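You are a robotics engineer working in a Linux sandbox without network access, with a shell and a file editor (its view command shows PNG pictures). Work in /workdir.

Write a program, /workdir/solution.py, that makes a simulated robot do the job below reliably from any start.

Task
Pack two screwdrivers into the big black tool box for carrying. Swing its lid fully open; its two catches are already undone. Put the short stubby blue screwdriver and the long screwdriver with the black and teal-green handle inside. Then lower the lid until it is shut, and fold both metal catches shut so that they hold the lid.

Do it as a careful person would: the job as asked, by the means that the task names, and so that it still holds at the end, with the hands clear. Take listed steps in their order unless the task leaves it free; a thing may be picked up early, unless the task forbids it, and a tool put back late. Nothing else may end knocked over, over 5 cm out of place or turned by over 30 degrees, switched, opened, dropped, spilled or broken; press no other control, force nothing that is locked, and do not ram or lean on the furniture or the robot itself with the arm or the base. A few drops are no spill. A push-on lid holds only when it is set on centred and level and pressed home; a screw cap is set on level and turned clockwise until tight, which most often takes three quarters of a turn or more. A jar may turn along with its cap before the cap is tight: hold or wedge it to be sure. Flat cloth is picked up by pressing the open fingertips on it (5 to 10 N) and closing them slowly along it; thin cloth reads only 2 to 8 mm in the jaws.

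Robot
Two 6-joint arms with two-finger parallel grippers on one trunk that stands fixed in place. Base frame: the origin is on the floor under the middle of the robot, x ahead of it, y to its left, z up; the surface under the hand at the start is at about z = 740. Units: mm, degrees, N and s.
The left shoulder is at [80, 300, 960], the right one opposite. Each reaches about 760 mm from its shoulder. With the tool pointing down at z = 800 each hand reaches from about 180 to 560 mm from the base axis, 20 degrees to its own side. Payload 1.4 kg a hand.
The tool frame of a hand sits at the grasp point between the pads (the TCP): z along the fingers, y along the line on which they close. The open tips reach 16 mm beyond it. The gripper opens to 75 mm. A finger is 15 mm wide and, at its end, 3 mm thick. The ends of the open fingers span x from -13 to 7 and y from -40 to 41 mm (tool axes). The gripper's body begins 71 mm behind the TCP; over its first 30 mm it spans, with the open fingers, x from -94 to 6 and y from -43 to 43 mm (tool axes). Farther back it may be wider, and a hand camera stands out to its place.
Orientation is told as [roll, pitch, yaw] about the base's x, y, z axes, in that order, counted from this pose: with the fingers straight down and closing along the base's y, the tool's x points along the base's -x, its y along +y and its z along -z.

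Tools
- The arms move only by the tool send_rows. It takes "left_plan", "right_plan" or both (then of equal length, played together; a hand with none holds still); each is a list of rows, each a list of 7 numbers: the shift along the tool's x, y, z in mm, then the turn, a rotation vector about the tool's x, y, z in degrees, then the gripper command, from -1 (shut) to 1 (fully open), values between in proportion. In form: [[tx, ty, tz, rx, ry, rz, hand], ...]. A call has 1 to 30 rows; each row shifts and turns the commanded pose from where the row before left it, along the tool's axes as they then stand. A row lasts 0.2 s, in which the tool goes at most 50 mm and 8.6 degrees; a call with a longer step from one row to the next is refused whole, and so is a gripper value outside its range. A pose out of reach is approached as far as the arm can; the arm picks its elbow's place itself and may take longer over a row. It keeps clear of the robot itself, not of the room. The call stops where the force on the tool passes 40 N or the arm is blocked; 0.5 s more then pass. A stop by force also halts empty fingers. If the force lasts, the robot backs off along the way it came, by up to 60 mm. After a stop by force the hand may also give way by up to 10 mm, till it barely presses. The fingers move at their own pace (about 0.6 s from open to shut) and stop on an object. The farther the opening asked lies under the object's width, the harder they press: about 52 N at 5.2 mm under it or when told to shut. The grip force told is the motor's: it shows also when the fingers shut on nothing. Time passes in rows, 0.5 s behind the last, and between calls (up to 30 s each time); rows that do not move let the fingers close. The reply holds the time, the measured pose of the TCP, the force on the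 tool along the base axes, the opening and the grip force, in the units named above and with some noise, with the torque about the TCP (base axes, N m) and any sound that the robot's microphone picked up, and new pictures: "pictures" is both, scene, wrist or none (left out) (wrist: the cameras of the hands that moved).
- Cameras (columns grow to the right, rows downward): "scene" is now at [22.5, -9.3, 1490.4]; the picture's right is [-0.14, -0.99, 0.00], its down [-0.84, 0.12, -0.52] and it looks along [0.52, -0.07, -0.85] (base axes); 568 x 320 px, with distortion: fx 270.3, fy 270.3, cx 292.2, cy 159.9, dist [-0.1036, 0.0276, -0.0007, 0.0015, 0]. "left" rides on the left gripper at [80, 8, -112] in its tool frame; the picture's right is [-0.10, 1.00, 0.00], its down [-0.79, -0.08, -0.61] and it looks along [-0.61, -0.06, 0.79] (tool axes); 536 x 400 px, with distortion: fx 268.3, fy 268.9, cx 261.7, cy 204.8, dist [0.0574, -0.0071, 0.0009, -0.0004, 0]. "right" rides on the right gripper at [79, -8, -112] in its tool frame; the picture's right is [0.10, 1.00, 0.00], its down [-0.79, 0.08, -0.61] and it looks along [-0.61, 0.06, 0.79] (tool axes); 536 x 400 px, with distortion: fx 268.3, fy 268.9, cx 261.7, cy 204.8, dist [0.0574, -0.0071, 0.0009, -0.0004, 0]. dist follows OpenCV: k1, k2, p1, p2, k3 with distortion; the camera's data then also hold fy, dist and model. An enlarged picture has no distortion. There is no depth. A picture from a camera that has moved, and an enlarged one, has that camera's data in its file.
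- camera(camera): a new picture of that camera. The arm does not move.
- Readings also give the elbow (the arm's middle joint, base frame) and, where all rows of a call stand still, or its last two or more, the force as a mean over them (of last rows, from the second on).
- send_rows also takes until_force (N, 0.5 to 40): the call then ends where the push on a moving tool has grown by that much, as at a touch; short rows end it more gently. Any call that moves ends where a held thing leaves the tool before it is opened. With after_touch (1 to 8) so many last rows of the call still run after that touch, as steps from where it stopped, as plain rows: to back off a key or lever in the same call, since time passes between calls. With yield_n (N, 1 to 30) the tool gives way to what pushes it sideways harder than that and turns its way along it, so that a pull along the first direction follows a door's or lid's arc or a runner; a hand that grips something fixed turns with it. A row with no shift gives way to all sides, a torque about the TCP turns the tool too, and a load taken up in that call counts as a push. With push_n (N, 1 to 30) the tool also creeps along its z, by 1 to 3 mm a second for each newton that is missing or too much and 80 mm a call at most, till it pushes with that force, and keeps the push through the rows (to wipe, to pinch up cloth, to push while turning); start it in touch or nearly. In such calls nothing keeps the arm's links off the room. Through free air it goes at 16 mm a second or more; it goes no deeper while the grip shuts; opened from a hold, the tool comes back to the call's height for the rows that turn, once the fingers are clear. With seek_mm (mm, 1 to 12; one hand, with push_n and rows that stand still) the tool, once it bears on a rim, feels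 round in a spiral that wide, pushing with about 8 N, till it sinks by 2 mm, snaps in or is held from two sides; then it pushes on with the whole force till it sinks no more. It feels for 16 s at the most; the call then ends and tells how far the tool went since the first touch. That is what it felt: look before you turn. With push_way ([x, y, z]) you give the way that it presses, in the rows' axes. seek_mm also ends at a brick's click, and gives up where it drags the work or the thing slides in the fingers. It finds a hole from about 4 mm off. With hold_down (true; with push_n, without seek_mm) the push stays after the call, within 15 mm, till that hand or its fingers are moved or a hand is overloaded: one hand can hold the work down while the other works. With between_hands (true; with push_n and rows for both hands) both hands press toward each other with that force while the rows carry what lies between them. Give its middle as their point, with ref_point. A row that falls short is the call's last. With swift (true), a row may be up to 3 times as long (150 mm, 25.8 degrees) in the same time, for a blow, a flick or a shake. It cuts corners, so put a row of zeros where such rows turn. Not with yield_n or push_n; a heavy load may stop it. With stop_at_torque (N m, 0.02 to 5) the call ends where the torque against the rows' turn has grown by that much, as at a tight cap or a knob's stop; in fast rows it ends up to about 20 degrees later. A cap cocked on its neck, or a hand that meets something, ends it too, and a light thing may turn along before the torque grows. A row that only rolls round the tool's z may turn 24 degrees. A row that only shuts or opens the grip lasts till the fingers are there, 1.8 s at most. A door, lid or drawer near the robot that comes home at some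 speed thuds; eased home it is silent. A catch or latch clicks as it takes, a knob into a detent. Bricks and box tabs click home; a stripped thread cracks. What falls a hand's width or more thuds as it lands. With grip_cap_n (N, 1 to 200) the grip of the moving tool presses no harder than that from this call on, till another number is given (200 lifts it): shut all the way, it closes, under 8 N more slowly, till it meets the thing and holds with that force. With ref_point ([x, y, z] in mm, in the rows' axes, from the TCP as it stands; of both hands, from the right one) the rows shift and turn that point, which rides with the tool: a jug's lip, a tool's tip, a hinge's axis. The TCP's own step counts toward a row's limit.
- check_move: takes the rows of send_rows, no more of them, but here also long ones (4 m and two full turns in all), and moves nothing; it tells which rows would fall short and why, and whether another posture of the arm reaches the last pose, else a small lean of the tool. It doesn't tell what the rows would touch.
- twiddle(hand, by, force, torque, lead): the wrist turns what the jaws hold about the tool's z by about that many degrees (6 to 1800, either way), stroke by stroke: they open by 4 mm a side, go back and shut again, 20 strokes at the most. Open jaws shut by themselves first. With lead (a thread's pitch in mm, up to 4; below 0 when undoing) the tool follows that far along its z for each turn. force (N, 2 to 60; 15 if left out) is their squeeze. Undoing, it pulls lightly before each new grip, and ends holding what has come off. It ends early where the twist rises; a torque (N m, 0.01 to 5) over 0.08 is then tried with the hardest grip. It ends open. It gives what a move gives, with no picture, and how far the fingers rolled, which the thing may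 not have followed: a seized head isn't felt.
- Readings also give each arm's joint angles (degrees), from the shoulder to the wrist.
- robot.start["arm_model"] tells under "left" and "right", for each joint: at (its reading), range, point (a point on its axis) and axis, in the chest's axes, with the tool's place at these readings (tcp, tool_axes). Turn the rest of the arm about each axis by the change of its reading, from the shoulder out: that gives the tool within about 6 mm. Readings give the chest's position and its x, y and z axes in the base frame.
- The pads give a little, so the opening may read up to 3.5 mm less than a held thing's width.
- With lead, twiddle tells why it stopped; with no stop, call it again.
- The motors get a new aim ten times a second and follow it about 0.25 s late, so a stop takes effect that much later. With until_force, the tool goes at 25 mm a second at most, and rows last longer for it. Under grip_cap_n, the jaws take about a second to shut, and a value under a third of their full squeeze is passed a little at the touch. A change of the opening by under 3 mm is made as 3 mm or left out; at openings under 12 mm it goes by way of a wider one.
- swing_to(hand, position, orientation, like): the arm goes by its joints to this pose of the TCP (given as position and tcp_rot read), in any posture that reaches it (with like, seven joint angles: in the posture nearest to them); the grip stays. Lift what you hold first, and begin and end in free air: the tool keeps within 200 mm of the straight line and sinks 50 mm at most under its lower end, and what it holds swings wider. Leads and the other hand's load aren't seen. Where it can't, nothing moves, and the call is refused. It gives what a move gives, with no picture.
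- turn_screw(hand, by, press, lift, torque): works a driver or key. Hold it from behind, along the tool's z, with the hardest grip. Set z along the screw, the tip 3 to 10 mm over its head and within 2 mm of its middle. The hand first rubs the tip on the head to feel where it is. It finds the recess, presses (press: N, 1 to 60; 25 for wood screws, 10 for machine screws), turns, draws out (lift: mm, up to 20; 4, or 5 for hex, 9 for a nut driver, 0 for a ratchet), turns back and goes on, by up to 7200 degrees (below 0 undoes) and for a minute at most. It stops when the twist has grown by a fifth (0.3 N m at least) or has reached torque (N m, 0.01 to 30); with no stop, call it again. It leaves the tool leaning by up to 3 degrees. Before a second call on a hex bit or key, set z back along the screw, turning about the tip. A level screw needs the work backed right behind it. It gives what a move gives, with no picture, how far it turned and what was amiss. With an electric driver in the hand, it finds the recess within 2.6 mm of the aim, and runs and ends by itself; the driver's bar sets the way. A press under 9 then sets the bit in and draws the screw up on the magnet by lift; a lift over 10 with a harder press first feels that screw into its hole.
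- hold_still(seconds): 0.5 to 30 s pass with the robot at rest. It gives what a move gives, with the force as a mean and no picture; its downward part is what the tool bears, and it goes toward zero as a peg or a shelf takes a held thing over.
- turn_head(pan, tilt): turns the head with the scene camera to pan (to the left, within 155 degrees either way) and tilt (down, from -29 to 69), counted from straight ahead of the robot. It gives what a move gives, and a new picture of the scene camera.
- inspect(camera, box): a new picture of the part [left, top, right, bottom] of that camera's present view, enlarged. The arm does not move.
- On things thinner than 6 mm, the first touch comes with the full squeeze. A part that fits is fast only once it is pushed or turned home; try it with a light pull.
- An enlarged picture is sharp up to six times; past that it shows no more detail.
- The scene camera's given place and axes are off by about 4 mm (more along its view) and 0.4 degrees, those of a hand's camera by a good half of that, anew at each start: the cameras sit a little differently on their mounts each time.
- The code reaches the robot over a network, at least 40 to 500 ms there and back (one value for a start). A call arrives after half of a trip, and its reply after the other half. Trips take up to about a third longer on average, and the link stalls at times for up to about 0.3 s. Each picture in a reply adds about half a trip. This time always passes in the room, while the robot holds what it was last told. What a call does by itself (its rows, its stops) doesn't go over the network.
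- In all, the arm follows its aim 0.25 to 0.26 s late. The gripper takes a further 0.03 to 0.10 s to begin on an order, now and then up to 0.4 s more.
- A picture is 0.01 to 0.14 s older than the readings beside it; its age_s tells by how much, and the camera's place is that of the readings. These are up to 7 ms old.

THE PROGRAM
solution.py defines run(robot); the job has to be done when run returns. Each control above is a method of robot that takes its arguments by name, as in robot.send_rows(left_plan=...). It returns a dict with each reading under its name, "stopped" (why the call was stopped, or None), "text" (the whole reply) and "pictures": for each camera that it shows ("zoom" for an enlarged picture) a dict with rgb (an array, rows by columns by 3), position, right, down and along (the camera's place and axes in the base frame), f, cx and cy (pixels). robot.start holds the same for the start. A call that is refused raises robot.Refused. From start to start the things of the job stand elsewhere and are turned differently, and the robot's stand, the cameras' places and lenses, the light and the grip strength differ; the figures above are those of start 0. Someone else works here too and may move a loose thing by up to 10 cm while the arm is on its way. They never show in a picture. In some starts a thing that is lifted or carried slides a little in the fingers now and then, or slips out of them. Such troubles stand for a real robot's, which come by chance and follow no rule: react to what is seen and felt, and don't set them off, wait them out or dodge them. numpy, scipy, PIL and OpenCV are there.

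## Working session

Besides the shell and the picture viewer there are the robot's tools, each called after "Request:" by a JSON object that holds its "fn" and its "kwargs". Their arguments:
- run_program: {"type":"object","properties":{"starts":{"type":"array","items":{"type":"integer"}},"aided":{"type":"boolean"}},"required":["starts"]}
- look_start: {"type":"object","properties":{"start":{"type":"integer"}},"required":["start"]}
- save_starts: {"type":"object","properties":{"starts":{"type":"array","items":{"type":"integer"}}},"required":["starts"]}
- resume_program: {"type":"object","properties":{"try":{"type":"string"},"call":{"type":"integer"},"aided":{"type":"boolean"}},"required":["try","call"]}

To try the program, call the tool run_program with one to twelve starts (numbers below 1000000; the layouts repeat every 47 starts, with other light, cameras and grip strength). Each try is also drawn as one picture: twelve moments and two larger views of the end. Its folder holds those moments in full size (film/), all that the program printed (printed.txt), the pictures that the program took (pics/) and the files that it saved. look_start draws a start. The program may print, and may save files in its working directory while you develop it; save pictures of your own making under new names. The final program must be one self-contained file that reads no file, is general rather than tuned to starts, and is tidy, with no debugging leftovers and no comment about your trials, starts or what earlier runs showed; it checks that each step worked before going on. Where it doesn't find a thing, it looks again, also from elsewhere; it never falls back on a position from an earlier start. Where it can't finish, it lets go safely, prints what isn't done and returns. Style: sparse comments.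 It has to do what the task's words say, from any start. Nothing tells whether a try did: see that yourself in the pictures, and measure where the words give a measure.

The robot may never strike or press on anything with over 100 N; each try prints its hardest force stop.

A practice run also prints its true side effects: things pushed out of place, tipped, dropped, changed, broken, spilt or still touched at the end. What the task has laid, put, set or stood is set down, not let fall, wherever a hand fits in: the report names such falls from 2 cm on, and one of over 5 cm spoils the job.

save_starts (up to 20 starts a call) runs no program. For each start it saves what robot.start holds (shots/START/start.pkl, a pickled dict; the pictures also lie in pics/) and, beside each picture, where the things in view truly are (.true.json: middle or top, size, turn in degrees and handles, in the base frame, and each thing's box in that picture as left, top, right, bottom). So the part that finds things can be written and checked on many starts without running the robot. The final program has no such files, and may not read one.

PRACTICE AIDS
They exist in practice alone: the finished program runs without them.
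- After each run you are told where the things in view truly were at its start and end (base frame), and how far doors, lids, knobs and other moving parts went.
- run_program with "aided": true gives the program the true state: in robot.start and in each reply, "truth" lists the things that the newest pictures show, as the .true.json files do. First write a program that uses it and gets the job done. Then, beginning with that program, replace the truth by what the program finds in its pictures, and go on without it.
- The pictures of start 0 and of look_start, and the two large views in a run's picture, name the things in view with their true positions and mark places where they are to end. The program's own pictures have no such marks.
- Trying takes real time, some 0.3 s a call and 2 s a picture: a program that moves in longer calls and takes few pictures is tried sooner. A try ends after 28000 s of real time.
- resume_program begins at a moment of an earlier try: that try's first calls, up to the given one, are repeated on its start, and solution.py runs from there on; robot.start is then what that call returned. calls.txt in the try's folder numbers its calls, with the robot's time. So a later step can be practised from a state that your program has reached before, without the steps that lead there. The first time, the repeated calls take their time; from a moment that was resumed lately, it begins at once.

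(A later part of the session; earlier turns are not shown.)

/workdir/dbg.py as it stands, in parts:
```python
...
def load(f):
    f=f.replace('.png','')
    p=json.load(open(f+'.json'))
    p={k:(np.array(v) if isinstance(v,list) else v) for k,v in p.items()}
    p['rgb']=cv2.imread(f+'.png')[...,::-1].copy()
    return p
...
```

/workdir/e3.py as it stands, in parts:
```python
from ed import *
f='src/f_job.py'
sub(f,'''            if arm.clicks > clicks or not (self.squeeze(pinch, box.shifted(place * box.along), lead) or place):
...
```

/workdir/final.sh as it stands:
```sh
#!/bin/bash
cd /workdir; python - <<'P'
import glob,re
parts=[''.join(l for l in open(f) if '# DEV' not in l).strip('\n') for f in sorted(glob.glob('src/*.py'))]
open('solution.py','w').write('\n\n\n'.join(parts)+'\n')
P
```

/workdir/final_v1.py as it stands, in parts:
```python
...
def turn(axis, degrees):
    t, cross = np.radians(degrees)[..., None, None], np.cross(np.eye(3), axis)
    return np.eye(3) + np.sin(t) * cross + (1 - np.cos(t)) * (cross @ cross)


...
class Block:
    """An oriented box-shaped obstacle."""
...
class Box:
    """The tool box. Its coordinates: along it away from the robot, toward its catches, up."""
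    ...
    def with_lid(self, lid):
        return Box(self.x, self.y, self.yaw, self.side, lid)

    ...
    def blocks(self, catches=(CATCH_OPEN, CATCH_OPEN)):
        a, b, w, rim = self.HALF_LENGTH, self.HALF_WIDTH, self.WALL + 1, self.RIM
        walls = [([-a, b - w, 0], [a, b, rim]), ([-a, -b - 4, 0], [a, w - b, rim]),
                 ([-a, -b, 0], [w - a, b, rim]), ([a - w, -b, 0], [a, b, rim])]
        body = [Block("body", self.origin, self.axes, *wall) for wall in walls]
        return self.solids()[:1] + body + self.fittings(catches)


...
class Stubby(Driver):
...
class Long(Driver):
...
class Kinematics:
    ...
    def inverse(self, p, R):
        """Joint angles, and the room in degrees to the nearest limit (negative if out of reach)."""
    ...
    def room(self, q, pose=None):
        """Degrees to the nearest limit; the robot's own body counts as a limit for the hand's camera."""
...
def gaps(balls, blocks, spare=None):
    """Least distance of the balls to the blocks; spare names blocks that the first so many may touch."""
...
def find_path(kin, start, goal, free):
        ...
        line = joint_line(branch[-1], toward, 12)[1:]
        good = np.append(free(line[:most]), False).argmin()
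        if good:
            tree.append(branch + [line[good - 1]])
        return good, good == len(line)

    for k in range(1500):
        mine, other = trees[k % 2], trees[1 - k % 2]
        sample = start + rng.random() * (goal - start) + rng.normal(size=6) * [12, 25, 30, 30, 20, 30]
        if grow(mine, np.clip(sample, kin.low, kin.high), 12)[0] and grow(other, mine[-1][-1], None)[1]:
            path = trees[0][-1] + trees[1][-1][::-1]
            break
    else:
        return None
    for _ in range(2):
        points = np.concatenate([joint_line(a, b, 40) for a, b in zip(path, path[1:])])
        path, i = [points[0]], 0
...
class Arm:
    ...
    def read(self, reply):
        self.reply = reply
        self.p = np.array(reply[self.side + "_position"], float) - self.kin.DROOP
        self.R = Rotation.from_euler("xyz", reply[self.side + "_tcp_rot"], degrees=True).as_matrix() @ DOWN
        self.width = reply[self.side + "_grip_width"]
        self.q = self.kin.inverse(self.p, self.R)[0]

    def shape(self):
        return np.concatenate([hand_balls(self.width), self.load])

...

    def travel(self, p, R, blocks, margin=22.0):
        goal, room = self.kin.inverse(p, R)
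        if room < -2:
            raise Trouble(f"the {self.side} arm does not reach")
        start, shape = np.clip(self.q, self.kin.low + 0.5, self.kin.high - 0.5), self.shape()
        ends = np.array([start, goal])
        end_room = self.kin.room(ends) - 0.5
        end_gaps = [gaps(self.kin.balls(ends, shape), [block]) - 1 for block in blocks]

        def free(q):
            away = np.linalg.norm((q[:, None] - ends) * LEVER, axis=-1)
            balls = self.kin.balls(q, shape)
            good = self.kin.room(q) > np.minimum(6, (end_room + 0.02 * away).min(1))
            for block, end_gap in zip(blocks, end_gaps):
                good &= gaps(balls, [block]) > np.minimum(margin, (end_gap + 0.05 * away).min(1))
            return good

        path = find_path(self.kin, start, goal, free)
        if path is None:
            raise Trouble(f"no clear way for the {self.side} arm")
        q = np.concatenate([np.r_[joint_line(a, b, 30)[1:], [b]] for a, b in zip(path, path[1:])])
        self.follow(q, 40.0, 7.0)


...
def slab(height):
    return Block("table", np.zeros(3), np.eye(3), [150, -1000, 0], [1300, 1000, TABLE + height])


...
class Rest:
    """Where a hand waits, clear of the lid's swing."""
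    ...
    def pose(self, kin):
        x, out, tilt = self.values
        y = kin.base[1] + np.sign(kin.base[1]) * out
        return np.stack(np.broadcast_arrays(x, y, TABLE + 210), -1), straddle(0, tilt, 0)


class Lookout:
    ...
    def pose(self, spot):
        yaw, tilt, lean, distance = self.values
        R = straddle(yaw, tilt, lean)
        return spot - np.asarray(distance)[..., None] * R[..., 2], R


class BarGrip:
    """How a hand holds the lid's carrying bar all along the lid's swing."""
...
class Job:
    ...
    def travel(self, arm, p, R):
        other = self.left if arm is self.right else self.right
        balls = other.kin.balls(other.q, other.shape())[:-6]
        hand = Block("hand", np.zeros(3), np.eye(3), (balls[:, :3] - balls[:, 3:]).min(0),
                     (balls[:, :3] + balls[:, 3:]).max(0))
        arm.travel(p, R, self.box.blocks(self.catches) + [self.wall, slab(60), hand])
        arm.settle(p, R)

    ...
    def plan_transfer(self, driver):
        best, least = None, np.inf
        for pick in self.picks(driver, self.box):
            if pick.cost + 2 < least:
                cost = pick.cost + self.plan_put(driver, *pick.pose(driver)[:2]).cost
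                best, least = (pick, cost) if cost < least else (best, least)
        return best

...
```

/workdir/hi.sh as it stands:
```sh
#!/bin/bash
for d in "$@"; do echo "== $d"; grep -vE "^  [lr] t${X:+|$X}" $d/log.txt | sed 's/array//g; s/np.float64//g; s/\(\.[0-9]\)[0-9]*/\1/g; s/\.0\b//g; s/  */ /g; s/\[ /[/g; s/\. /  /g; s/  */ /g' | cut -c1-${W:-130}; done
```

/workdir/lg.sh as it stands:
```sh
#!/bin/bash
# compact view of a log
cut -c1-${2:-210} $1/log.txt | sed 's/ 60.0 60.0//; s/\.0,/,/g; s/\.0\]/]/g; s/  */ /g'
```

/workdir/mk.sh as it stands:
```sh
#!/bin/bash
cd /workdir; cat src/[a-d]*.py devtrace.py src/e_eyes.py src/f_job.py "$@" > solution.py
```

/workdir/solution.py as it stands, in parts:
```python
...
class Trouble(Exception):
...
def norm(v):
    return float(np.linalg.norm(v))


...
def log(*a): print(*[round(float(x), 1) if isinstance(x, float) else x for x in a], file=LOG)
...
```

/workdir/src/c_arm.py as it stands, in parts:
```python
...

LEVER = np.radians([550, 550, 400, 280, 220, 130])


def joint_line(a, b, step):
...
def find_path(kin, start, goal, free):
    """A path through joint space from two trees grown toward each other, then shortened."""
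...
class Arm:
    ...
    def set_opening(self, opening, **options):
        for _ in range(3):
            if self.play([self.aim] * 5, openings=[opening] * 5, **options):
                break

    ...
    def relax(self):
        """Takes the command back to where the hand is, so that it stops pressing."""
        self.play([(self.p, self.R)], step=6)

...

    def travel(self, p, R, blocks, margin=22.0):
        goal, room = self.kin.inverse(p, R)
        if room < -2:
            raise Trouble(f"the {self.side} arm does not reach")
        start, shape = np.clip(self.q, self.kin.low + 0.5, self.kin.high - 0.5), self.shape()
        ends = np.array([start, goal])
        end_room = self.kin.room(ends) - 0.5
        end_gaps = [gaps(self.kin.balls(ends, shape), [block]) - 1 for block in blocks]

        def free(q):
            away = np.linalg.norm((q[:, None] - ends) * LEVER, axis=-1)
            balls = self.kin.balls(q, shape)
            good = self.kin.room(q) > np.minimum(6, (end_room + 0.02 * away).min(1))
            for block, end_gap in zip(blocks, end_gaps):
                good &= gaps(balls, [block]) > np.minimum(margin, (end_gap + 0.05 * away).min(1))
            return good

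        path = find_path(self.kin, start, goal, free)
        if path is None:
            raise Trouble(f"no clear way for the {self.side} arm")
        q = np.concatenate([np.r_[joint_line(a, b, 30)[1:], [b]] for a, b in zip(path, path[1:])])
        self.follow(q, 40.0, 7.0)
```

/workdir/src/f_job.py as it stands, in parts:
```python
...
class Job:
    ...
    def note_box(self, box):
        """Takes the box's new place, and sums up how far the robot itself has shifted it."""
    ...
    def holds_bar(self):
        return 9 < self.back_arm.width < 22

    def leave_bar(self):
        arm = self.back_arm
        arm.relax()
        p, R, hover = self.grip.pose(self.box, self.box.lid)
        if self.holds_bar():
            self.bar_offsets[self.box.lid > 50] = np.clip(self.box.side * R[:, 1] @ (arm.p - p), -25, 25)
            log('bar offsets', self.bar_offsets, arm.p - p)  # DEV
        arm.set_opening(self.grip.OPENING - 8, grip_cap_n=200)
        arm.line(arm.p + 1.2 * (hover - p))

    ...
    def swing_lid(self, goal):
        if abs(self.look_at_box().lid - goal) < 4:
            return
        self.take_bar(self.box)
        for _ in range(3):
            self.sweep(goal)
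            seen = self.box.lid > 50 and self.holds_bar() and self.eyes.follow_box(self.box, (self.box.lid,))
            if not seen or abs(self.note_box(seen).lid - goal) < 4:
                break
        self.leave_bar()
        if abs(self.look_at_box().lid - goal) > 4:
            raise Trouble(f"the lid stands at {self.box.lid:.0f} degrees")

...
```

Request:
{"fn": "run_program", "kwargs": {"starts": [1003,1022], "aided": true}}

```text
start 1003: the program ran to its end; ended at 471 s after 189 calls; force stops 0; side effects: none; picture: runs/056_start1003/film.png
truly, at the start (base frame, mm): tool box lid middle [631.0, 128.0, 896.0], turned to -0.0 degrees (shut 0.0, open 105.0); stubby screwdriver middle [610.0, -90.0, 755.0], turned 90.0 degrees; tool box middle [631.0, 123.0, 801.0], turned -177.0 degrees; screwdriver middle [476.0, -177.0, 756.0], turned 94.0 degrees; tool box left catch middle [734.0, 256.0, 835.0], turned to 60.0 degrees (shut 0.0, open 60.0); tool box right catch middle [514.0, 244.0, 835.0], turned to 60.0 degrees (shut 0.0, open 60.0); fan connector middle [502.0, -285.0, 743.0], turned 173.0 degrees; washer bag middle [448.0, -260.0, 748.0]; dusting brush middle [405.0, 370.0, 748.0], turned -178.0 degrees; washer middle [451.0, -237.0, 741.0], turned 90.0 degrees; fan lead middle [533.0, -222.0, 742.0]; case fan rotor middle [592.0, -257.0, 753.0], turned to -0.0 degrees (shut 0.0, open 360.0); case fan middle [592.0, -257.0, 752.0], turned 118.0 degrees; washer middle [440.0, -225.0, 741.0], turned 90.0 degrees; computer middle [479.0, -486.0, 922.0], turned 85.0 degrees; sponge middle [370.0, 470.0, 756.0]
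truly, at the end (base frame, mm): tool box lid middle [627.0, 134.0, 896.0], turned to -0.0 degrees (shut 0.0, open 105.0); tool box middle [627.0, 129.0, 801.0], turned -178.0 degrees; tool box left catch middle [733.0, 242.0, 854.0], turned to 0.0 degrees (shut 0.0, open 60.0); tool box right catch middle [513.0, 234.0, 854.0], turned to 0.0 degrees (shut 0.0, open 60.0); central radiator screw middle [460.0, -358.0, 989.0], turned to 720.0 degrees (shut 720.0, open 0.0); dusting brush middle [405.0, 370.0, 748.0], turned -178.0 degrees; washer bag middle [448.0, -260.0, 748.0]; sponge middle [370.0, 470.0, 756.0]; warranty leaflet middle [384.0, -101.0, 740.0], its own corners [[431.0, -163.0, 740.0], [428.0, -38.0, 741.0], [338.0, -40.0, 740.0], [341.0, -165.0, 740.0]], 100% lying open; supply switch middle [321.0, -474.0, 800.0], turned to -10.0 degrees (shut -10.0, open 10.0); computer middle [479.0, -486.0, 922.0], turned 85.0 degrees; fan connector middle [502.0, -285.0, 743.0], turned 173.0 degrees; fan lead middle [533.0, -222.0, 742.0]; spray bottle middle [375.0, 625.0, 875.0], turned 110.0 degrees; case fan rotor middle [592.0, -257.0, 753.0], turned to -0.0 degrees (shut 0.0, open 360.0); case fan middle [592.0, -257.0, 752.0], turned 118.0 degrees
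truly, parts that move: tool box lid turns from 0 (shut) to 105 (open) degrees: -0 at the start, -0 to 105 on the way, -0 at the end; tool box left catch turns from 0 (shut) to 60 (open) degrees: 60 at the start, 0 to 60 on the way, 0 at the end; tool box right catch turns from 0 (shut) to 60 (open) degrees: 60 at the start, 0 to 60 on the way, 0 at the end; case fan rotor turns from 0 (shut) to 360 (open) degrees: -0 at the start, -0 to -0 on the way, -0 at the end; central radiator screw turns from 720 (shut) to 0 (open) degrees: 720 at the start, 720 to 720 on the way, 720 at the end; speed dial turns from 0 (shut) to 270 (open) degrees: 0 at the start, 0 to 0 on the way, 0 at the end; dock switch turns from -10 (shut) to 10 (open) degrees: -10 at the start, -10 to -10 on the way, -10 at the end; spray bottle trigger turns from 0 (shut) to 20 (open) degrees: -0 at the start, -0 to -0 on the way, -0 at the end
Hitch: the hand missed the lid's bar.
Hitch: the hand missed the lid's bar.
Both screwdrivers are in the box, its lid is shut and both catches have clicked.

start 1022: the program ran to its end; ended at 525 s after 167 calls; force stops 0; side effects: none; picture: runs/056_start1022/film.png
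truly, at the start (base frame, mm): tool box lid middle [586.0, 71.0, 896.0], turned to -0.0 degrees (shut 0.0, open 105.0); stubby screwdriver middle [610.0, -90.0, 755.0], turned 90.0 degrees; tool box middle [586.0, 66.0, 801.0], turned -179.0 degrees; screwdriver middle [476.0, -177.0, 756.0], turned 94.0 degrees; tool box left catch middle [695.0, 194.0, 835.0], turned to 60.0 degrees (shut 0.0, open 60.0); tool box right catch middle [475.0, 192.0, 835.0], turned to 60.0 degrees (shut 0.0, open 60.0); fan connector middle [502.0, -285.0, 743.0], turned 173.0 degrees; washer bag middle [448.0, -260.0, 748.0]; washer middle [451.0, -237.0, 741.0], turned 90.0 degrees; dusting brush middle [405.0, 370.0, 748.0], turned -178.0 degrees; fan lead middle [533.0, -222.0, 742.0]; case fan rotor middle [592.0, -257.0, 753.0], turned to -0.0 degrees (shut 0.0, open 360.0); case fan middle [592.0, -257.0, 752.0], turned 118.0 degrees; washer middle [440.0, -225.0, 741.0], turned 90.0 degrees; computer middle [479.0, -486.0, 922.0], turned 85.0 degrees; sponge middle [370.0, 470.0, 756.0]
truly, at the end (base frame, mm): tool box lid middle [586.0, 72.0, 896.0], turned to -0.0 degrees (shut 0.0, open 105.0); tool box middle [586.0, 67.0, 801.0], turned -180.0 degrees; tool box left catch middle [696.0, 177.0, 854.0], turned to 0.0 degrees (shut 0.0, open 60.0); tool box right catch middle [476.0, 176.0, 854.0], turned to 0.0 degrees (shut 0.0, open 60.0); central radiator screw middle [460.0, -358.0, 989.0], turned to 720.0 degrees (shut 720.0, open 0.0); dusting brush middle [405.0, 370.0, 748.0], turned -178.0 degrees; sponge middle [370.0, 470.0, 756.0]; washer bag middle [448.0, -260.0, 748.0]; warranty leaflet middle [384.0, -101.0, 740.0], its own corners [[431.0, -163.0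, 740.0], [428.0, -38.0, 741.0], [338.0, -40.0, 740.0], [341.0, -165.0, 740.0]], 100% lying open; supply switch middle [321.0, -474.0, 800.0], turned to -10.0 degrees (shut -10.0, open 10.0); computer middle [479.0, -486.0, 922.0], turned 85.0 degrees; fan connector middle [502.0, -285.0, 743.0], turned 173.0 degrees; fan lead middle [533.0, -222.0, 742.0]; spray bottle middle [375.0, 625.0, 875.0], turned 110.0 degrees; case fan rotor middle [592.0, -257.0, 753.0], turned to -0.0 degrees (shut 0.0, open 360.0); drive dock middle [606.0, 400.0, 773.0], turned 90.0 degrees
truly, parts that move: tool box lid turns from 0 (shut) to 105 (open) degrees: -0 at the start, -0 to 105 on the way, -0 at the end; tool box left catch turns from 0 (shut) to 60 (open) degrees: 60 at the start, 0 to 60 on the way, 0 at the end; tool box right catch turns from 0 (shut) to 60 (open) degrees: 60 at the start, 0 to 60 on the way, 0 at the end; case fan rotor turns from 0 (shut) to 360 (open) degrees: -0 at the start, -0 to -0 on the way, -0 at the end; central radiator screw turns from 720 (shut) to 0 (open) degrees: 720 at the start, 720 to 720 on the way, 720 at the end; speed dial turns from 0 (shut) to 270 (open) degrees: 0 at the start, 0 to 0 on the way, 0 at the end; tester switch turns from -10 (shut) to 10 (open) degrees: -10 at the start, -10 to -10 on the way, -10 at the end; supply switch turns from -10 (shut) to 10 (open) degrees: -10 at the start, -10 to -10 on the way, -10 at the end
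Hitch: the long screwdriver has been moved.
Both screwdrivers are in the box, its lid is shut and both catches have clicked.
```

```bash
cd /workdir; ./final.sh >/dev/null; cmp solution.py final_v1.py && echo restored; ./lg.sh runs/056_start1003 170 | awk '/^grip/{n++} n>=1' | grep -vE "^(box|fit|found|follow)" | awk '/^grip/{n++} (n==1 && c++<22) || (n>=2 && n<=4 && d++<50)'; sed -n 60,110p src/d_plan.py
```

```text
restored
grip 13.5 [-46. 45.1 33.7 63.7] 44.0
 r t17.5 p[ 500 -297 873] lag[0 0 0] F[0 1 0] w44.0 box [631, 123] -177.0 -0.0 
 r t22.0 p[557 104 961] lag[-1 -2 -5] F[0 0 0] w44.0 box [631, 123] -177.0 -0.0 
 r t23.0 p[563 104 966] lag[-3 0 -9] F[-2 -3 -3] w44.0 box [631, 123] -177.0 -0.0 
 seen box [627.6 134.9] 3.4 0.0 44 [44, 42, 42] ERR [-3.4 11.9] 0.3 0.0
 r t25.4 p[570 116 941] lag[ 0 -3 3] F[-4 -4 0] w44.0 box [631, 123] -177.0 -0.0 
 r t27.3 p[584 127 924] lag[ 3 -7 6] F[-2 -3 1] w44.0 box [631, 123] -177.0 -0.0 
 r t28.3 p[584 128 923] lag[ 6 -11 8] F[3 1 2] w44.0 box [631, 123] -177.0 -0.0 
 r t31.8 p[585 122 912] lag[ 7 -16 -3] F[ 1 -2 1] w17.0 box [630, 126] -177.0 -0.0 
offset [ 3.4 -10. -10.5]
 r t36.6 p[591 95 941] lag[-11 0 -56] F[ 9 7 -5] w14.1 box [630, 126] -177.0 12.3 
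hinge 28.4
 r t43.5 p[594 28 970] lag[ 0 10 -5] F[12 7 -1] w14.1 box [630, 126] -177.0 46.5 
 r t50.1 p[598 -39 960] lag[4 0 0] F[4 1 0] w13.7 box [630, 126] -177.0 78.0 
 r t57.1 p[601 -68 942] lag[ 1 -3 -7] F[-1 0 0] w12.9 box [630, 126] -177.0 93.3 
 seen box [624.5 135.2] 2.9 93.6 59 [55, 59, 59] ERR [-5.5 9.2] 0.3 0.3
offset [ 13.5 -33.5 -19.6]
 r t61.3 p[607 -80 947] lag[1 8 8] F[2 0 2] w0.0 box [630, 126] -177.0 105.0 stopped in row 16 (right hand): the held thing left the tool; the commanded po
 r t62.2 p[607 -81 947] lag[0 0 0] F[0 0 0] w0.0 box [630, 126] -177.0 105.0 
 r t64.0 p[607 -81 947] lag[0 0 0] F[0 0 1] w35.9 box [630, 126] -177.0 105.0 
 r t66.0 p[ 582 -134 975] lag[ 3 2 -3] F[5 1 0] w35.9 box [630, 126] -177.0 105.0 
 seen box [624.3 135.2] 2.8 105.0 62 [21, 30, 30, 62, 60, 60] ERR [-5.7 9.2] 0.2 0.0
grip 12.8 [-46. 45.2 33.2 64.1] 44.0
 r t221.2 p[469 96 918] lag[ 0 1 -7] F[3 3 0] w42.5 box [630, 126] -177.0 105.0 
 r t228.6 p[ 517 -113 1065] lag[0 1 5] F[0 0 1] w42.5 box [630, 126] -177.0 105.0 
 r t231.6 p[568 -97 967] lag[3 1 6] F[1 0 1] w42.5 box [630, 126] -177.0 105.0 
 seen box [624.6 135. ] 2.7 105.0 63 [63, 61, 61] ERR [-5.4 9. ] 0.1 0.0
 r t234.4 p[577 -76 956] lag[-2 -2 0] F[-4 -2 1] w42.5 box [630, 126] -177.0 105.0 
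 r t236.3 p[597 -66 956] lag[ 7 -16 12] F[-6 -5 3] w44.8 box [633, 131] -177.0 103.5 
 r t237.4 p[598 -65 956] lag[ 17 -18 26] F[-5 -7 6] w44.8 box [633, 131] -177.0 103.2 
 r t241.4 p[588 -52 938] lag[ 7 -5 8] F[ 0 -1 2] w0.0 box [633, 131] -177.0 105.0 
 r t242.4 p[588 -52 938] lag[ 0 -1 0] F[-3 0 0] w0.0 box [633, 131] -177.0 105.0 
 r t244.3 p[598 -62 949] lag[ 10 -10 11] F[-2 -3 1] w35.1 box [634, 134] -177.0 104.7 
 r t246.3 p[ 573 -115 974] lag[ 3 3 -3] F[ 4 1 -1] w35.9 box [634, 134] -177.0 105.0 
TROUBLE the hand missed the lid's bar
 seen box [628. 143.] 3.5 105.0 62 [20, 31, 31, 37, 62, 62] ERR [-6. 9.] 0.4 0.0
grip 12.9 [-46. 45.1 35.6 66. ] 44.0
 r t251.1 p[ 572 -116 974] lag[ 2 3 -4] F[4 0 0] w44.0 box [634, 134] -177.0 105.0 
 r t252.6 p[572 -84 979] lag[-1 0 2] F[-5 -1 0] w44.0 box [634, 134] -177.0 105.0 
 seen box [628.3 142.8] 3.5 105.0 63 [63, 61, 61] ERR [-5.7 8.8] 0.4 0.0
 r t255.3 p[588 -70 967] lag[ 2 -9 -1] F[ 0 -3 0] w44.0 box [634, 134] -177.0 105.0 
 r t257.4 p[601 -50 963] lag[ 5 -13 6] F[-4 -4 2] w43.7 box [634, 134] -177.0 98.7 
 r t258.4 p[600 -45 966] lag[ 11 -14 12] F[-5 -4 2] w43.7 box [634, 134] -177.0 96.7 
 r t262.3 p[596 -40 956] lag[ 6 -9 2] F[-3 -4 1] w0.0 box [634, 134] -177.0 99.3 
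 r t263.3 p[600 -47 954] lag[ 5 -6 -2] F[-4 -3 0] w0.0 box [634, 134] -177.0 102.5 
 r t265.1 p[603 -48 959] lag[ 7 -8 3] F[ 1 -2 0] w35.9 box [634, 134] -177.0 98.8 
 r t267.2 p[ 579 -103 982] lag[ 4 3 -3] F[ 4 2 -2] w35.9 box [634, 134] -177.0 105.0 
TROUBLE the hand missed the lid's bar
 seen box [628.1 143.3] 3.5 105.0 64 [14, 30, 30, 64, 62, 62] ERR [-5.9 9.3] 0.1 0.0
grip 12.8 [-46. 45. 36. 67.] 44.0
 r t272.6 p[ 579 -104 982] lag[ 3 3 -4] F[ 4 1 -2] w44.0 box [634, 134] -177.0 105.0 
 r t274.0 p[573 -97 951] lag[ 3 -1 5] F[ 0 -2 1] w44.0 box [634, 134] -177.0 105.0 
 seen box [628.1 143.3] 3.5 105.0 63 [63, 61, 61] ERR [-5.9 9.3] 0.1 0.0
 r t276.7 p[584 -74 942] lag[-2 -2 0] F[-4 -2 1] w44.0 box [634, 134] -177.0 105.0 
 r t278.6 p[598 -59 931] lag[ 2 -11 -1] F[-5 -5 0] w44.0 box [634, 135] -177.0 105.0 
 r t279.6 p[599 -57 931] lag[ 7 -15 -4] F[-5 -4 1] w44.0 box [634, 135] -177.0 104.4 
 r t283.0 p[597 -52 924] lag[ 4 -10 -11] F[-2 -2 0] w20.0 box [634, 134] -177.0 103.2 
offset [ 3.1 -8. -23.4]
 r t289.8 p[594 10 958] lag[0 2 8] F[-7 -4 0] w14.4 box [634, 134] -177.0 66.7 
 r t296.4 p[591 79 951] lag[-11 2 -19] F[-7 -4 -4] w16.3 box [634, 134] -177.0 30.6 
 r t303.1 p[588 120 924] lag[-14 -10 -46] F[-6 -6 -5] w17.0 box [634, 134] -177.0 6.3 
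 r t309.7 p[589 130 915] lag[-12 -15 -43] F[-9 -9 -4] w16.6 box [635, 135] -177.0 -0.0 
 r t313.7 p[591 133 916] lag[ -9 -18 -33] F[-8 -8 -3] w15.5 box [636, 138] -177.0 -0.0 
 r t315.8 p[591 132 915] lag[ 0 -1 -1] F[-3 -2 0] w15.5 box [636, 138] -177.0 -0.0 
bar offsets {np.False_: np.float64(-12.113162168878002)} [ 8.4 -8.8 -7.8]
 r t317.6 p[592 132 917] lag[ 1 -1 1] F[-5 -5 0] w35.5 box [636, 138] -177.0 -0.0 
 r t319.6 p[568 98 964] lag[ 4 5 -5] F[5 4 1] w35.5 box [636, 138] -177.0 -0.0 
 seen box [633.1 150.2] 2.7 0.0 39 [20, 39, 39, 12, 18, 18] ERR [-2.9 12.2] 0.1 0.0
 seen box [632.6 149.8] 2.7 0.0 40 [40, 38, 38] ERR [-3.4 11.8] 0.1 0.0
pinch 0 0.0 [ 38.3 5.3 0.4 -10.1] 0.0 [ 52.4 9.4 0. -110.1]
 r t325.1 p[567 97 963] lag[ 3 4 -6] F[6 5 2] w0.0 box [636, 138] -177.0 -0.0 
 r t328.8 p[535 -3 855] lag[5 3 8] F[-1 0 2] w0.0 box [636, 138] -177.0 -0.0 
            return (strain(kin, [(p, R)], 75, blocks + [slab(70)]) + shortfall(clear, 30)
                    + 0.002 * ((tilt - 20) ** 2 + lean ** 2) + 0.0005 * yaw ** 2 + 0.001 * (distance - 160) ** 2)

        self.values, self.cost = search(cost, (-50, 70), (0, 55), (-35, 35), (130, 230), samples=500, rounds=5)

    def pose(self, spot):
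        yaw, tilt, lean, distance = self.values
        R = straddle(yaw, tilt, lean)
        return spot - np.asarray(distance)[..., None] * R[..., 2], R


class BarGrip:
    """How a hand holds the lid's carrying bar all along the lid's swing."""
    OPENING, HOVER = 44.0, 55.0

    def __init__(self, kin, box, fixed):
        def cost(*values):
            place, _, first, last = self.values = values
            total = 0.015 * np.abs(place) + 0.004 * first ** 2 + 0.004 * (last - box.OPEN) ** 2
            for lid in (0.0, 25.0, 50.0, 75.0, box.OPEN):
                p, R, hover = self.pose(box, lid)
                at_rest = lid in (0, box.OPEN)
                total = total + strain(kin, [(p, R), (hover, R)][:1 + at_rest], self.OPENING if at_rest else 14,
                                       box.with_lid(lid).blocks() + fixed + [slab(55)],
                                       {"bar": FINGERS, "lid": FINGERS})
            return total

        self.values, self.cost = search(cost, (-46, 30), (10, 58), (-20, 42), (45, 115), samples=1000, rounds=6)

    def pose(self, box, lid):
        place, tilt, first, last = self.values
        p = box.on_lid(np.stack(np.broadcast_arrays(place, 0.0, box.BAR - 2), -1), lid)
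        lean = box.side * (first + (last - first) * lid / box.OPEN)
        return p, straddle(box.yaw, tilt, lean), p - self.HOVER * straddle(box.yaw, 25, lean)[..., 2]

    def widest(self, box):
        """How far the jaws can stand open at the bar without a fingertip meeting the lid."""
        p, R, _ = self.pose(box, box.lid)
        return next((opening for opening in (62.0, 56.0, 50.0)
                     if box.solids()[0].distance(p + hand_balls(opening)[:TIPS, :3] @ R.T).min() > 2), self.OPENING)


class Pick:
    """How a hand takes a lying screwdriver, and from where it comes."""
    OPENING, HOVER, TILTS = 54.0, 65.0, (0, 9, 18, 28, 37, 45)
    CRAMPED, HOPELESS = 22.0, 150.0

    def __init__(self, kin, driver, tilt, grasp, blocks):
        self.tilt, self.grasp = tilt, grasp
        self.back = 180.0 * (np.cos(np.radians(driver.yaw - 15)) < -0.2)
```

```bash
cd /workdir; W=150 ./hi.sh runs/056_start1022 | head -60
```

```text
== runs/056_start1022
bound -335.6
box 1 [593.7 70 740 ] 0.6 45.3 118.6
box -1 [595.1 70.4 740 ] 0.6 40.7 -214.7
 fit stub [606.3 -86.4 755 ] 1.9 66 80 73 22
 fit stub [605.3 -86.8 755 ] -179.1 67 75 30 16
located stubby screwdriver [606.3 -86.4 755 ] 2 ERR [12.3 3.6 0 ] 1.9
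 fit long [418.6 -178.6 756 ] 3.9 55 76 88 38
 fit long [492.4 -173.3 756 ] -175.8 22 76 37 -3
located long screwdriver [418.6 -178.6 756 ] 4 ERR [12.4 3.3 0 ] -0.1
room 52 20 9.2 [0 -45 0.]
 seen box [594.4 70.4] 0.6 0 47 [47, 45, 45, 20, 20, 20] ERR [8.4 4.4] 0.4 0
pick stubby screwdriver 3.7 37 0 [8.4 13.4 1.3]
 fit stub [593.4 -87 746.7] -1.4 67 96 38 48
 fit stub [593.4 -86.2 745.5] -175.2 68 89 9 24
 fit stub [593.7 -86.9 746.7] -1.6 67 96 38 48
sighted [593.7 -86.9 746.7] -2 ERR [-0.3 3.1 -8.3] -1.6
grasp miss [2.5 -0.3 2.7]
put miss [5.4 0.3 -0.5]
 fit stub [614.6 -130.3 755 ] 10.2 65 88 63 49
 fit stub [613.1 -130.7 755 ] -173.6 66 87 15 23
 fit stub [621.5 -131.8 746.7] 10.5 64 88 63 48
located stubby screwdriver [614.6 -130.3 755 ] 10 ERR [12.4 2.9 0 ] 2.2
 seen box [595.1 70.4] 0.6 0 47 [47, 45, 45, 18, 19, 19] ERR [9.1 4.4] 0.3 0
grip 16.2 [-46 42.6 11.1 46.8] 62
 seen box [595.1 70.8] 0.7 0 48 [48, 46, 46] ERR [9.1 4.8] 0.5 0
offset [0.1 -1.3 -3.3]
hinge 26.3
 seen box [593.1 67.2] 0.1 100.5 61 [55, 61, 61] ERR [9.1 4.2] 0.1 1.1
offset [1.3 -6 -15.6]
 seen box [593.1 66.5] -0 105 58 [58, 58, 58] ERR [9.1 3.5] 0.2 0
bar offsets {np.True_: (-18)} [1.3 -6.8 -18.5]
 seen box [593.6 65.8] -0.1 105 60 [22, 30, 30, 60, 58, 58] ERR [9.6 2.8] 0.2 0
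 seen box [593.7 65.2] -0 105 60 [18, 30, 30, 60, 58, 58] ERR [9.7 2.2] 0.2 0
 seen box [593.6 65.1] -0 105 61 [15, 30, 30, 61, 59, 59] ERR [9.6 2.1] 0.2 0
pick stubby screwdriver 10 28 0 [-8.8 23.4 0 ]
 fit stub [743.3 -347.1 746.6] -12.4 18 59 91 -14
 fit stub [747.3 -350.6 750.7] 139.8 14 74 4 -47
 fit stub [603.4 -132.7 742.7] -175.9 63 53 71 29
 fit stub [600.2 -134.5 746.1] 6.3 64 65 32 44
 fit stub [603.2 -132.9 742.3] 6.4 65 63 42 46
sighted [603.2 -132.9 742.3] 6 ERR [1 0.3 -12.7] -1.6
grasp miss [4 -4.3 9.2]
 seen box [593.8 65.5] -0.1 105 59 [59, 57, 57] ERR [9.8 2.5] 0.1 0
put 1.5 [-0.1 -18.3 -5 -150.5 48 1.4 9.3]
 seen box [593.7 65.4] -0.2 105 41 [41, 39, 39] ERR [9.7 2.4] 0.1 0
put miss [-0.3 -0.3 -10.8]
lookout [443.4 114 763.6] 12 [66.7 19.7 -2.5 182.3]
 fit stub [427.4 95.7 784.3] -11.8 32 82 83 79
 fit stub [427.6 96.7 783.1] 169.5 32 84 -2 47
 fit stub [766.7 331.2 770.4] -46.5 16 18 60 -24
 fit stub [768.9 335.6 766.9] -93 11 23 46 -37
 fit stub [782.3 286.2 754.9] 38.5 -2 33 95 -35
 fit stub [779.5 284.1 756.4] 38.5 -2 33 95 -36
 fit stub [425.9 93 788.9] -12.3 33 82 82 79
packed [425.9 93 788.9] -12 ERR [-10.5 -21.3 29.9] -0.3 [-150.5 48 23.6] [-167.9 27 48.9]
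 seen box [594.3 65.3] -0.3 105 45 [30, 29, 29, 45, 43, 43] ERR [10.3 2.3] -0 0
 seen box [594.6 65.5] -0.3 105 45 [31, 29, 29, 45, 43, 43] ERR [10.6 2.5] -0 0
pick long screwdriver 0 18 -36 [-0 -0 0.2]
 fit long [396.7 -202.8 742.9] 9.6 49 82 40 55
```

```bash
cd /workdir; ./lg.sh runs/056_start1022 150 | grep -A8 "^bar offsets" | head -14; ls shots | tr '\n' ' '; echo; sed -n 110,135p src/d_plan.py; sed -n 1,65p src/a_base.py | grep -nE "^(def|class|import|from|[A-Z_]+ =)"; grep -n "default_rng" src/*.py
```

```text
bar offsets {np.True_: np.float64(-18.093104179295953)} [ 1.3 -6.8 -18.5]
 r t143.4 p[ 548 -125 928] lag[ 0 1 -1] F[ 0 -1 1] w35.7 box [584, 63] 180.0 105.0 
 r t145.6 p[ 520 -168 968] lag[ 3 2 -3] F[3 1 0] w35.7 box [584, 63] 180.0 105.0 
 seen box [593.6 65.8] -0.1 105.0 60 [22, 30, 30, 60, 58, 58] ERR [9.6 2.8] 0.2 0.0
 seen box [593.7 65.2] -0.0 105.0 60 [18, 30, 30, 60, 58, 58] ERR [9.7 2.2] 0.2 0.0
 seen box [593.6 65.1] -0.0 105.0 61 [15, 30, 30, 61, 59, 59] ERR [9.6 2.1] 0.2 0.0
pick stubby screwdriver 10.0 28 0.0 [-8.8 23.4 0. ]
 r t159.3 p[ 520 -169 968] lag[ 3 1 -3] F[ 3 0 -1] w53.7 box [584, 63] 180.0 105.0 
 r t166.1 p[ 585 -154 815] lag[1 1 3] F[-6 0 1] w53.7 box [584, 63] 180.0 105.0 stub[ 618 -131 755]98/90 scre[ 476 -177 756]94/89 
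--
bar offsets {np.True_: np.float64(-18.093104179295953), np.False_: np.float64(-0.35544130860655293)} [ 4.5 -1. 3.4]
 r t416.2 p[553 64 927] lag[-1 0 -1] F[-4 -3 0] w36.1 box [585, 64] -180.0 -0.0 
 r t418.4 p[527 53 984] lag[ 2 -2 -11] F[5 4 2] w36.1 box [585, 64] -180.0 -0.0 
 seen box [595.3 69.8] 0.4 0.0 47 [41, 47, 47, 20, 26, 26] ERR [10.3 5.8] 0.4 0.0
0 1 10 11 12 13 14 15 16 17 18 19 2 20 21 22 23 24 25 26 27 28 29 3 30 31 32 33 34 35 36 37 38 39 4 40 41 42 43 44 45 46 47 48 49 5 50 51 52 53 54 55 56 57 58 59 6 60 61 62 63 64 65 66 67 68 69 7 70 71 72 73 74 75 76 77 78 79 8 80 81 82 83 84 85 86 87 88 89 9 90 91 92 93 

        def cost(*values):
            skew, lean, _ = self.values = values
            p, R, hover = self.pose(driver)
            return (0.008 * skew ** 2 + 0.015 * lean ** 2 + 0.1 * max(18 - tilt, 0) + 0.1 * max(grasp, 0)
                    + strain(kin, [(p, R), (hover, R)], self.OPENING, blocks + [slab(18)], {"table": FINGERS}))

        self.values, self.cost = search(cost, (-driver.SKEW, driver.SKEW), (-25, 25), (0, 2), samples=400, rounds=4)

    def pose(self, driver):
        skew, lean, steep = self.values
        R = straddle(driver.yaw + self.back + skew, self.tilt, lean)
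        rise = 2 - driver.RADIUS - lowest(R, hand_balls(30)[:TIPS])
        p = driver.origin + self.grasp * driver.axes[:, 0] + np.multiply.outer(rise, UP)
        return p, R, p + self.HOVER * unit(np.multiply.outer(steep, UP) - R[..., 2])


class Put:
    """How a held screwdriver is laid on the box's floor. hold is the hand's pose in its frame."""
    OPENING = 42.0

    def __init__(self, kin, box, kind, hold, blocks):
        self.kind, self.hold, self.lateral = kind, hold, unit(np.cross(box.origin - kin.base, UP))
        back, ground, spare = 180.0 * (hold[1][0, 0] > 0), [slab(-4)], {"table": FINGERS}

        def cost(*values):
2:from contextlib import suppress
4:import cv2
5:import numpy as np
6:from scipy.spatial.transform import Rotation
8:TABLE = 740.0
9:UP = np.array([0.0, 0.0, 1.0])
10:DOWN = np.diag([-1.0, 1.0, -1.0])
13:class Trouble(Exception):
17:def unit(v):
22:def norm(v):
26:def turn(axis, degrees):
31:def rotvec(R):
35:def from_rotvec(v):
39:def heading(degrees):
44:def posed(yaw, pitch, roll):
49:def straddle(yaw, tilt, lean):
54:def search(cost, *ranges, samples=3000, rounds=8):
src/a_base.py:57:    rng = np.random.default_rng(0)
src/c_arm.py:18:    rng = np.random.default_rng(0)
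```

```bash
cd /workdir; mkdir -p /tmp/off; cat > way_test.py <<'EOF'
import sys, pickle, time, types, numpy as np
from multiprocessing import Pool
src = open(sys.argv[1]).read()
S = types.ModuleType('S'); exec(src, S.__dict__)
start = pickle.load(open('shots/%d/start.pkl' % (1022 % 47), 'rb'))
class Fake:
    start = start
    class Refused(Exception): pass
def case(seed):
    rng = np.random.default_rng(seed)
    job = S.Job.__new__(S.Job)
    job.left, job.right = S.Arm(Fake, 'left'), S.Arm(Fake, 'right')
    job.catches = [S.Box.CATCH_OPEN] * 2
    job.wall = S.Block("wall", np.zeros(3), np.eye(3), [230, -1000, 0], [1300, -335.6 + rng.normal() * 4, 1130])
    shut = S.Box(593.6 + rng.normal() * 4, 66 + rng.normal() * 4, rng.normal(), 1)
    job.box = box = shut.with_lid(105.0)
    arm = job.right
    grip = S.BarGrip(arm.kin, shut, [job.wall])
    p, R, hover = grip.pose(box, 105.0)
    arm.p, arm.R = p + np.array([1.3, -6.8, -18.5]) + rng.normal(size=3) * 5 + 1.2 * (hover - p), R
    arm.q, arm.width = arm.kin.inverse(arm.p, arm.R)[0], 54
    l = job.left; l.p, l.R = S.Rest(l.kin, box, job.wall).pose(l.kin); l.q = l.kin.inverse(l.p, l.R)[0]
    stub = S.Stubby(np.array([614.6, -130.3, 755]) + np.r_[rng.normal(size=2) * 7, 0], S.turn(S.UP, 5 + rng.normal() * 6))
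    job.drivers = {S.Stubby: stub, S.Long: S.Long(np.array([418.6, -178.6, 756]), S.turn(S.UP, 4))}
    job.felt = np.zeros(3)
    pick = job.plan_transfer(stub)
    _, R, hover = pick.pose(stub)
    out = {}
    arm.follow = lambda q, *a: out.update(q=q)
    arm.settle = lambda *a: None
    t = time.process_time()
    try:
        job.travel(arm, hover, R)
        balls = arm.kin.balls(out['q'], arm.shape())
        g = [S.gaps(balls, [b]) for b in box.blocks(job.catches) + [job.wall]]
        return f"{seed} ok {time.process_time()-t:.1f}s n{len(out['q'])} tilt {pick.tilt} mingap {np.min(g):.0f} ends {np.min(g,0)[[0,-1]].round()}"
    except S.Trouble as e:
        ends = np.array([arm.q, arm.kin.inverse(hover, R)[0]])
        g = {b.name: S.gaps(arm.kin.balls(ends, arm.shape()), [b]).round().tolist() for b in box.blocks(job.catches) + [job.wall, S.slab(60)]}
        return f"{seed} FAIL {time.process_time()-t:.1f}s tilt {pick.tilt} room {arm.kin.room(ends).round()} { {k:v for k,v in g.items() if min(v)<24} }"
if __name__ == '__main__':
    with Pool() as P: r = P.map(case, range(int(sys.argv[2])))
    print('\n'.join(r[:int(sys.argv[3])])); print('fails', sum('FAIL' in x for x in r)); print('\n'.join(x for x in r if 'FAIL' in x)[:1500])
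EOF
nproc; OMP_NUM_THREADS=1 timeout 550 python3 way_test.py final_v1.py 32 8
```

```text
2
0 ok 0.7s n24 tilt 28 mingap 9 ends [ 9. 17.]
1 ok 0.3s n19 tilt 37 mingap 8 ends [ 8. 16.]
2 ok 3.1s n25 tilt 37 mingap 12 ends [12. 17.]
3 ok 0.2s n20 tilt 37 mingap 3 ends [ 3. 15.]
4 ok 0.1s n15 tilt 37 mingap 8 ends [ 8. 18.]
5 ok 0.6s n23 tilt 37 mingap 8 ends [ 8. 16.]
6 FAIL 3.2s tilt 18 room [33. 19.] {'lid': [23.0, 28.0], 'bar': [31.0, 16.0], 'wall': [-2.0, 17.0], 'table': [142.0, -7.0]}
7 ok 0.1s n18 tilt 37 mingap 5 ends [ 5. 17.]
fails 9
6 FAIL 3.2s tilt 18 room [33. 19.] {'lid': [23.0, 28.0], 'bar': [31.0, 16.0], 'wall': [-2.0, 17.0], 'table': [142.0, -7.0]}
9 FAIL 3.1s tilt 18 room [40. 20.] {'bar': [33.0, 17.0], 'wall': [1.0, 25.0], 'table': [142.0, -6.0]}
10 FAIL 3.3s tilt 18 room [39. 19.] {'bar': [34.0, 17.0], 'wall': [5.0, 29.0], 'table': [143.0, -6.0]}
11 FAIL 3.3s tilt 18 room [39. 20.] {'bar': [34.0, 18.0], 'wall': [3.0, 28.0], 'table': [140.0, -5.0]}
13 FAIL 3.1s tilt 28 room [33. 41.] {'bar': [38.0, 16.0], 'wall': [6.0, 17.0], 'table': [148.0, -8.0]}
14 FAIL 3.2s tilt 18 room [45. 23.] {'bar': [29.0, 13.0], 'wall': [9.0, 20.0], 'table': [139.0, -7.0]}
18 FAIL 2.9s tilt 37 room [40. 47.] {'bar': [27.0, 15.0], 'wall': [9.0, 16.0], 'table': [135.0, -16.0]}
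24 FAIL 3.0s tilt 18 room [42. 27.] {'bar': [34.0, 15.0], 'wall': [-2.0, 18.0], 'table': [143.0, -7.0]}
29 FAIL 2.8s tilt 18 room [40. 20.] {'bar': [32.0, 17.0], 'wall': [3.0, 25.0], 'table': [140.0, -6.0]}
```

```bash
cd /workdir; python3 - <<'EOF'
s = open('final_v1.py').read()
a = s.replace("sample = start + rng.random() * (goal - start) + rng.normal(size=6) * [12, 25, 30, 30, 20, 30]",
 "spread = rng.choice([0.25, 0.5, 1.0]) * np.array([12, 25, 30, 30, 20, 30])\n        sample = start + rng.random() * (goal - start) + rng.normal(size=6) * spread")
assert a != s
open('/tmp/off/va.py','w').write(a)
b = s.replace("blocks, margin=22.0):", "blocks, margin=14.0):"); assert b != s
open('/tmp/off/vb.py','w').write(b)
EOF
export OMP_NUM_THREADS=1; for v in va vb; do echo == $v; timeout 280 python3 way_test.py /tmp/off/$v.py 32 0; done
```

```text
== va

fails 11
6 FAIL 2.4s tilt 18 room [33. 19.] {'lid': [23.0, 28.0], 'bar': [31.0, 16.0], 'wall': [-2.0, 17.0], 'table': [142.0, -7.0]}
8 FAIL 2.7s tilt 37 room [39. 46.] {'bar': [27.0, 13.0], 'wall': [4.0, 19.0], 'table': [133.0, -16.0]}
9 FAIL 2.7s tilt 18 room [40. 20.] {'bar': [33.0, 17.0], 'wall': [1.0, 25.0], 'table': [142.0, -6.0]}
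10 FAIL 2.8s tilt 18 room [39. 19.] {'bar': [34.0, 17.0], 'wall': [5.0, 29.0], 'table': [143.0, -6.0]}
13 FAIL 2.6s tilt 28 room [33. 41.] {'bar': [38.0, 16.0], 'wall': [6.0, 17.0], 'table': [148.0, -8.0]}
14 FAIL 2.6s tilt 18 room [45. 23.] {'bar': [29.0, 13.0], 'wall': [9.0, 20.0], 'table': [139.0, -7.0]}
15 FAIL 2.5s tilt 37 room [38. 43.] {'bar': [23.0, 15.0], 'wall': [8.0, 18.0], 'table': [129.0, -13.0]}
18 FAIL 2.4s tilt 37 room [40. 47.] {'bar': [27.0, 15.0], 'wall': [9.0, 16.0], 'table': [135.0, -16.0]}
24 FAIL 2.6s tilt 18 room [42. 27.] {'bar': [34.0, 15.0], 'wall': [-2.0, 18.0], 'table': [143.0, -7.0]}
25 FAIL 2.8s tilt 37 room [42. 52.] {'bar': [34.0, 8.0], 'wall': [8.0, 19.0], 'table': [143.0, -16.0]}
29 FAIL 2.6s tilt 18 room [40. 20.] {'bar': [32.0, 17.0], 'wall': [3.0, 25.0], 'table': [140.0, -6.0]}
== vb

fails 0
```

```bash
cd /workdir; cmp solution.py final_v1.py && echo "solution is v1"; cat ed.py; cp -r src src_v1; python3 - <<'EOF'
def sub(path, a, b):
    s = open(path).read(); assert s.count(a) == 1, (path, a, s.count(a)); open(path, 'w').write(s.replace(a, b))
sub('src/c_arm.py', "    def travel(self, p, R, blocks, margin=22.0):\n", "    def travel(self, p, R, blocks):\n")
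sub('src/c_arm.py', """        path = find_path(self.kin, start, goal, free)
        if path is None:
            raise Trouble(f"no clear way for the {self.side} arm")
""", """        for margin in MARGINS:
            path = find_path(self.kin, start, goal, free)
            if path:
                break
        else:
            raise Trouble(f"no clear way for the {self.side} arm")
""")
sub('src/c_arm.py', "LEVER = np.radians([550, 550, 400, 280, 220, 130])\n", "LEVER = np.radians([550, 550, 400, 280, 220, 130])\nMARGINS = (22.0, 18.0, 14.0, 10.0)  # a path keeps the widest of these clearances that it can\n")
sub('src/f_job.py', """    def leave_bar(self):
        arm = self.back_arm
        arm.relax()
        p, R, hover = self.grip.pose(self.box, self.box.lid)
        if self.holds_bar():
            self.bar_offsets[self.box.lid > 50] = np.clip(self.box.side * R[:, 1] @ (arm.p - p), -25, 25)
            log('bar offsets', self.bar_offsets, arm.p - p)  # DEV
        arm.set_opening(self.grip.OPENING - 8, grip_cap_n=200)
""", """    def note_bar(self):
        \"\"\"Keeps how far beside the seen bar the hand reads while it holds it, for the next grip.\"\"\"
        arm, box = self.back_arm, self.box
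        if self.holds_bar():
            p, R, _ = self.grip.pose(box, box.lid)
            self.bar_offsets[box.lid > 50] = np.clip(box.side * R[:, 1] @ (arm.p - p), -25, 25)
            log('bar offsets', self.bar_offsets, arm.p - p)  # DEV

    def leave_bar(self):
        arm = self.back_arm
        arm.relax()
        self.note_bar()
        p, _, hover = self.grip.pose(self.box, self.box.lid)
        arm.set_opening(self.grip.OPENING - 8, grip_cap_n=200)
""")
sub('src/f_job.py', """            if not seen or abs(self.note_box(seen).lid - goal) < 4:
                break
        self.leave_bar()
""", """            if not seen or abs(self.note_box(seen).lid - goal) < 4:
                break
            self.note_bar()
        self.leave_bar()
""")
EOF
./final.sh; cp solution.py /tmp/off/vc.py; diff final_v1.py solution.py | head -80; OMP_NUM_THREADS=1 timeout 400 python3 way_test.py /tmp/off/vc.py 40 16
```

```text
solution is v1
def sub(f,a,b):
    s=open(f).read(); assert s.count(a)==1,(f,a,s.count(a)); open(f,'w').write(s.replace(a,b))
def between(f,a,b,new):
    s=open(f).read(); i=s.index(a); j=s.index(b,i) if b else len(s); open(f,'w').write(s[:i]+new+s[j:])
327a328
> MARGINS = (22.0, 18.0, 14.0, 10.0)  # a path keeps the widest of these clearances that it can
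480c481
<     def travel(self, p, R, blocks, margin=22.0):
---
>     def travel(self, p, R, blocks):
497,498c498,502
<         path = find_path(self.kin, start, goal, free)
<         if path is None:
---
>         for margin in MARGINS:
>             path = find_path(self.kin, start, goal, free)
>             if path:
>                 break
>         else:
1205a1210,1216
>     def note_bar(self):
>         """Keeps how far beside the seen bar the hand reads while it holds it, for the next grip."""
>         arm, box = self.back_arm, self.box
>         if self.holds_bar():
>             p, R, _ = self.grip.pose(box, box.lid)
>             self.bar_offsets[box.lid > 50] = np.clip(box.side * R[:, 1] @ (arm.p - p), -25, 25)
> 
1209,1211c1220,1221
<         p, R, hover = self.grip.pose(self.box, self.box.lid)
<         if self.holds_bar():
<             self.bar_offsets[self.box.lid > 50] = np.clip(self.box.side * R[:, 1] @ (arm.p - p), -25, 25)
---
>         self.note_bar()
>         p, _, hover = self.grip.pose(self.box, self.box.lid)
1258a1269
>             self.note_bar()
0 ok 0.5s n24 tilt 28 mingap 9 ends [ 9. 17.]
1 ok 0.2s n19 tilt 37 mingap 8 ends [ 8. 16.]
2 ok 2.8s n25 tilt 37 mingap 12 ends [12. 17.]
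3 ok 0.2s n20 tilt 37 mingap 3 ends [ 3. 15.]
4 ok 0.0s n15 tilt 37 mingap 8 ends [ 8. 18.]
5 ok 0.5s n23 tilt 37 mingap 8 ends [ 8. 16.]
6 ok 4.4s n29 tilt 18 mingap 7 ends [ 9. 16.]
7 ok 0.2s n18 tilt 37 mingap 5 ends [ 5. 17.]
8 ok 0.3s n23 tilt 37 mingap 7 ends [ 7. 13.]
9 ok 3.6s n29 tilt 18 mingap 4 ends [ 4. 17.]
10 ok 3.3s n27 tilt 18 mingap 7 ends [ 7. 17.]
11 ok 4.9s n27 tilt 18 mingap 7 ends [ 7. 18.]
12 ok 0.2s n18 tilt 28 mingap 3 ends [ 3. 17.]
13 ok 7.3s n19 tilt 28 mingap 8 ends [ 8. 16.]
14 ok 9.0s n27 tilt 18 mingap 11 ends [11. 13.]
15 ok 0.6s n24 tilt 37 mingap 10 ends [10. 15.]
fails 0
```

```bash
cd /workdir; python3 - <<'EOF'
from ed import sub
sub('src/c_arm.py', "        def free(q):\n            away = np.linalg.norm((q[:, None] - ends)", "        def free(q, margin):\n            away = np.linalg.norm((q[:, None] - ends)")
sub('src/c_arm.py', "path = find_path(self.kin, start, goal, free)\n", "path = find_path(self.kin, start, goal, lambda q: free(q, margin))\n")
EOF
./final.sh; cp solution.py /tmp/off/vc.py; OMP_NUM_THREADS=1 timeout 400 python3 way_test.py /tmp/off/vc.py 12 0; ./mk.sh
```

```text
fails 0
```

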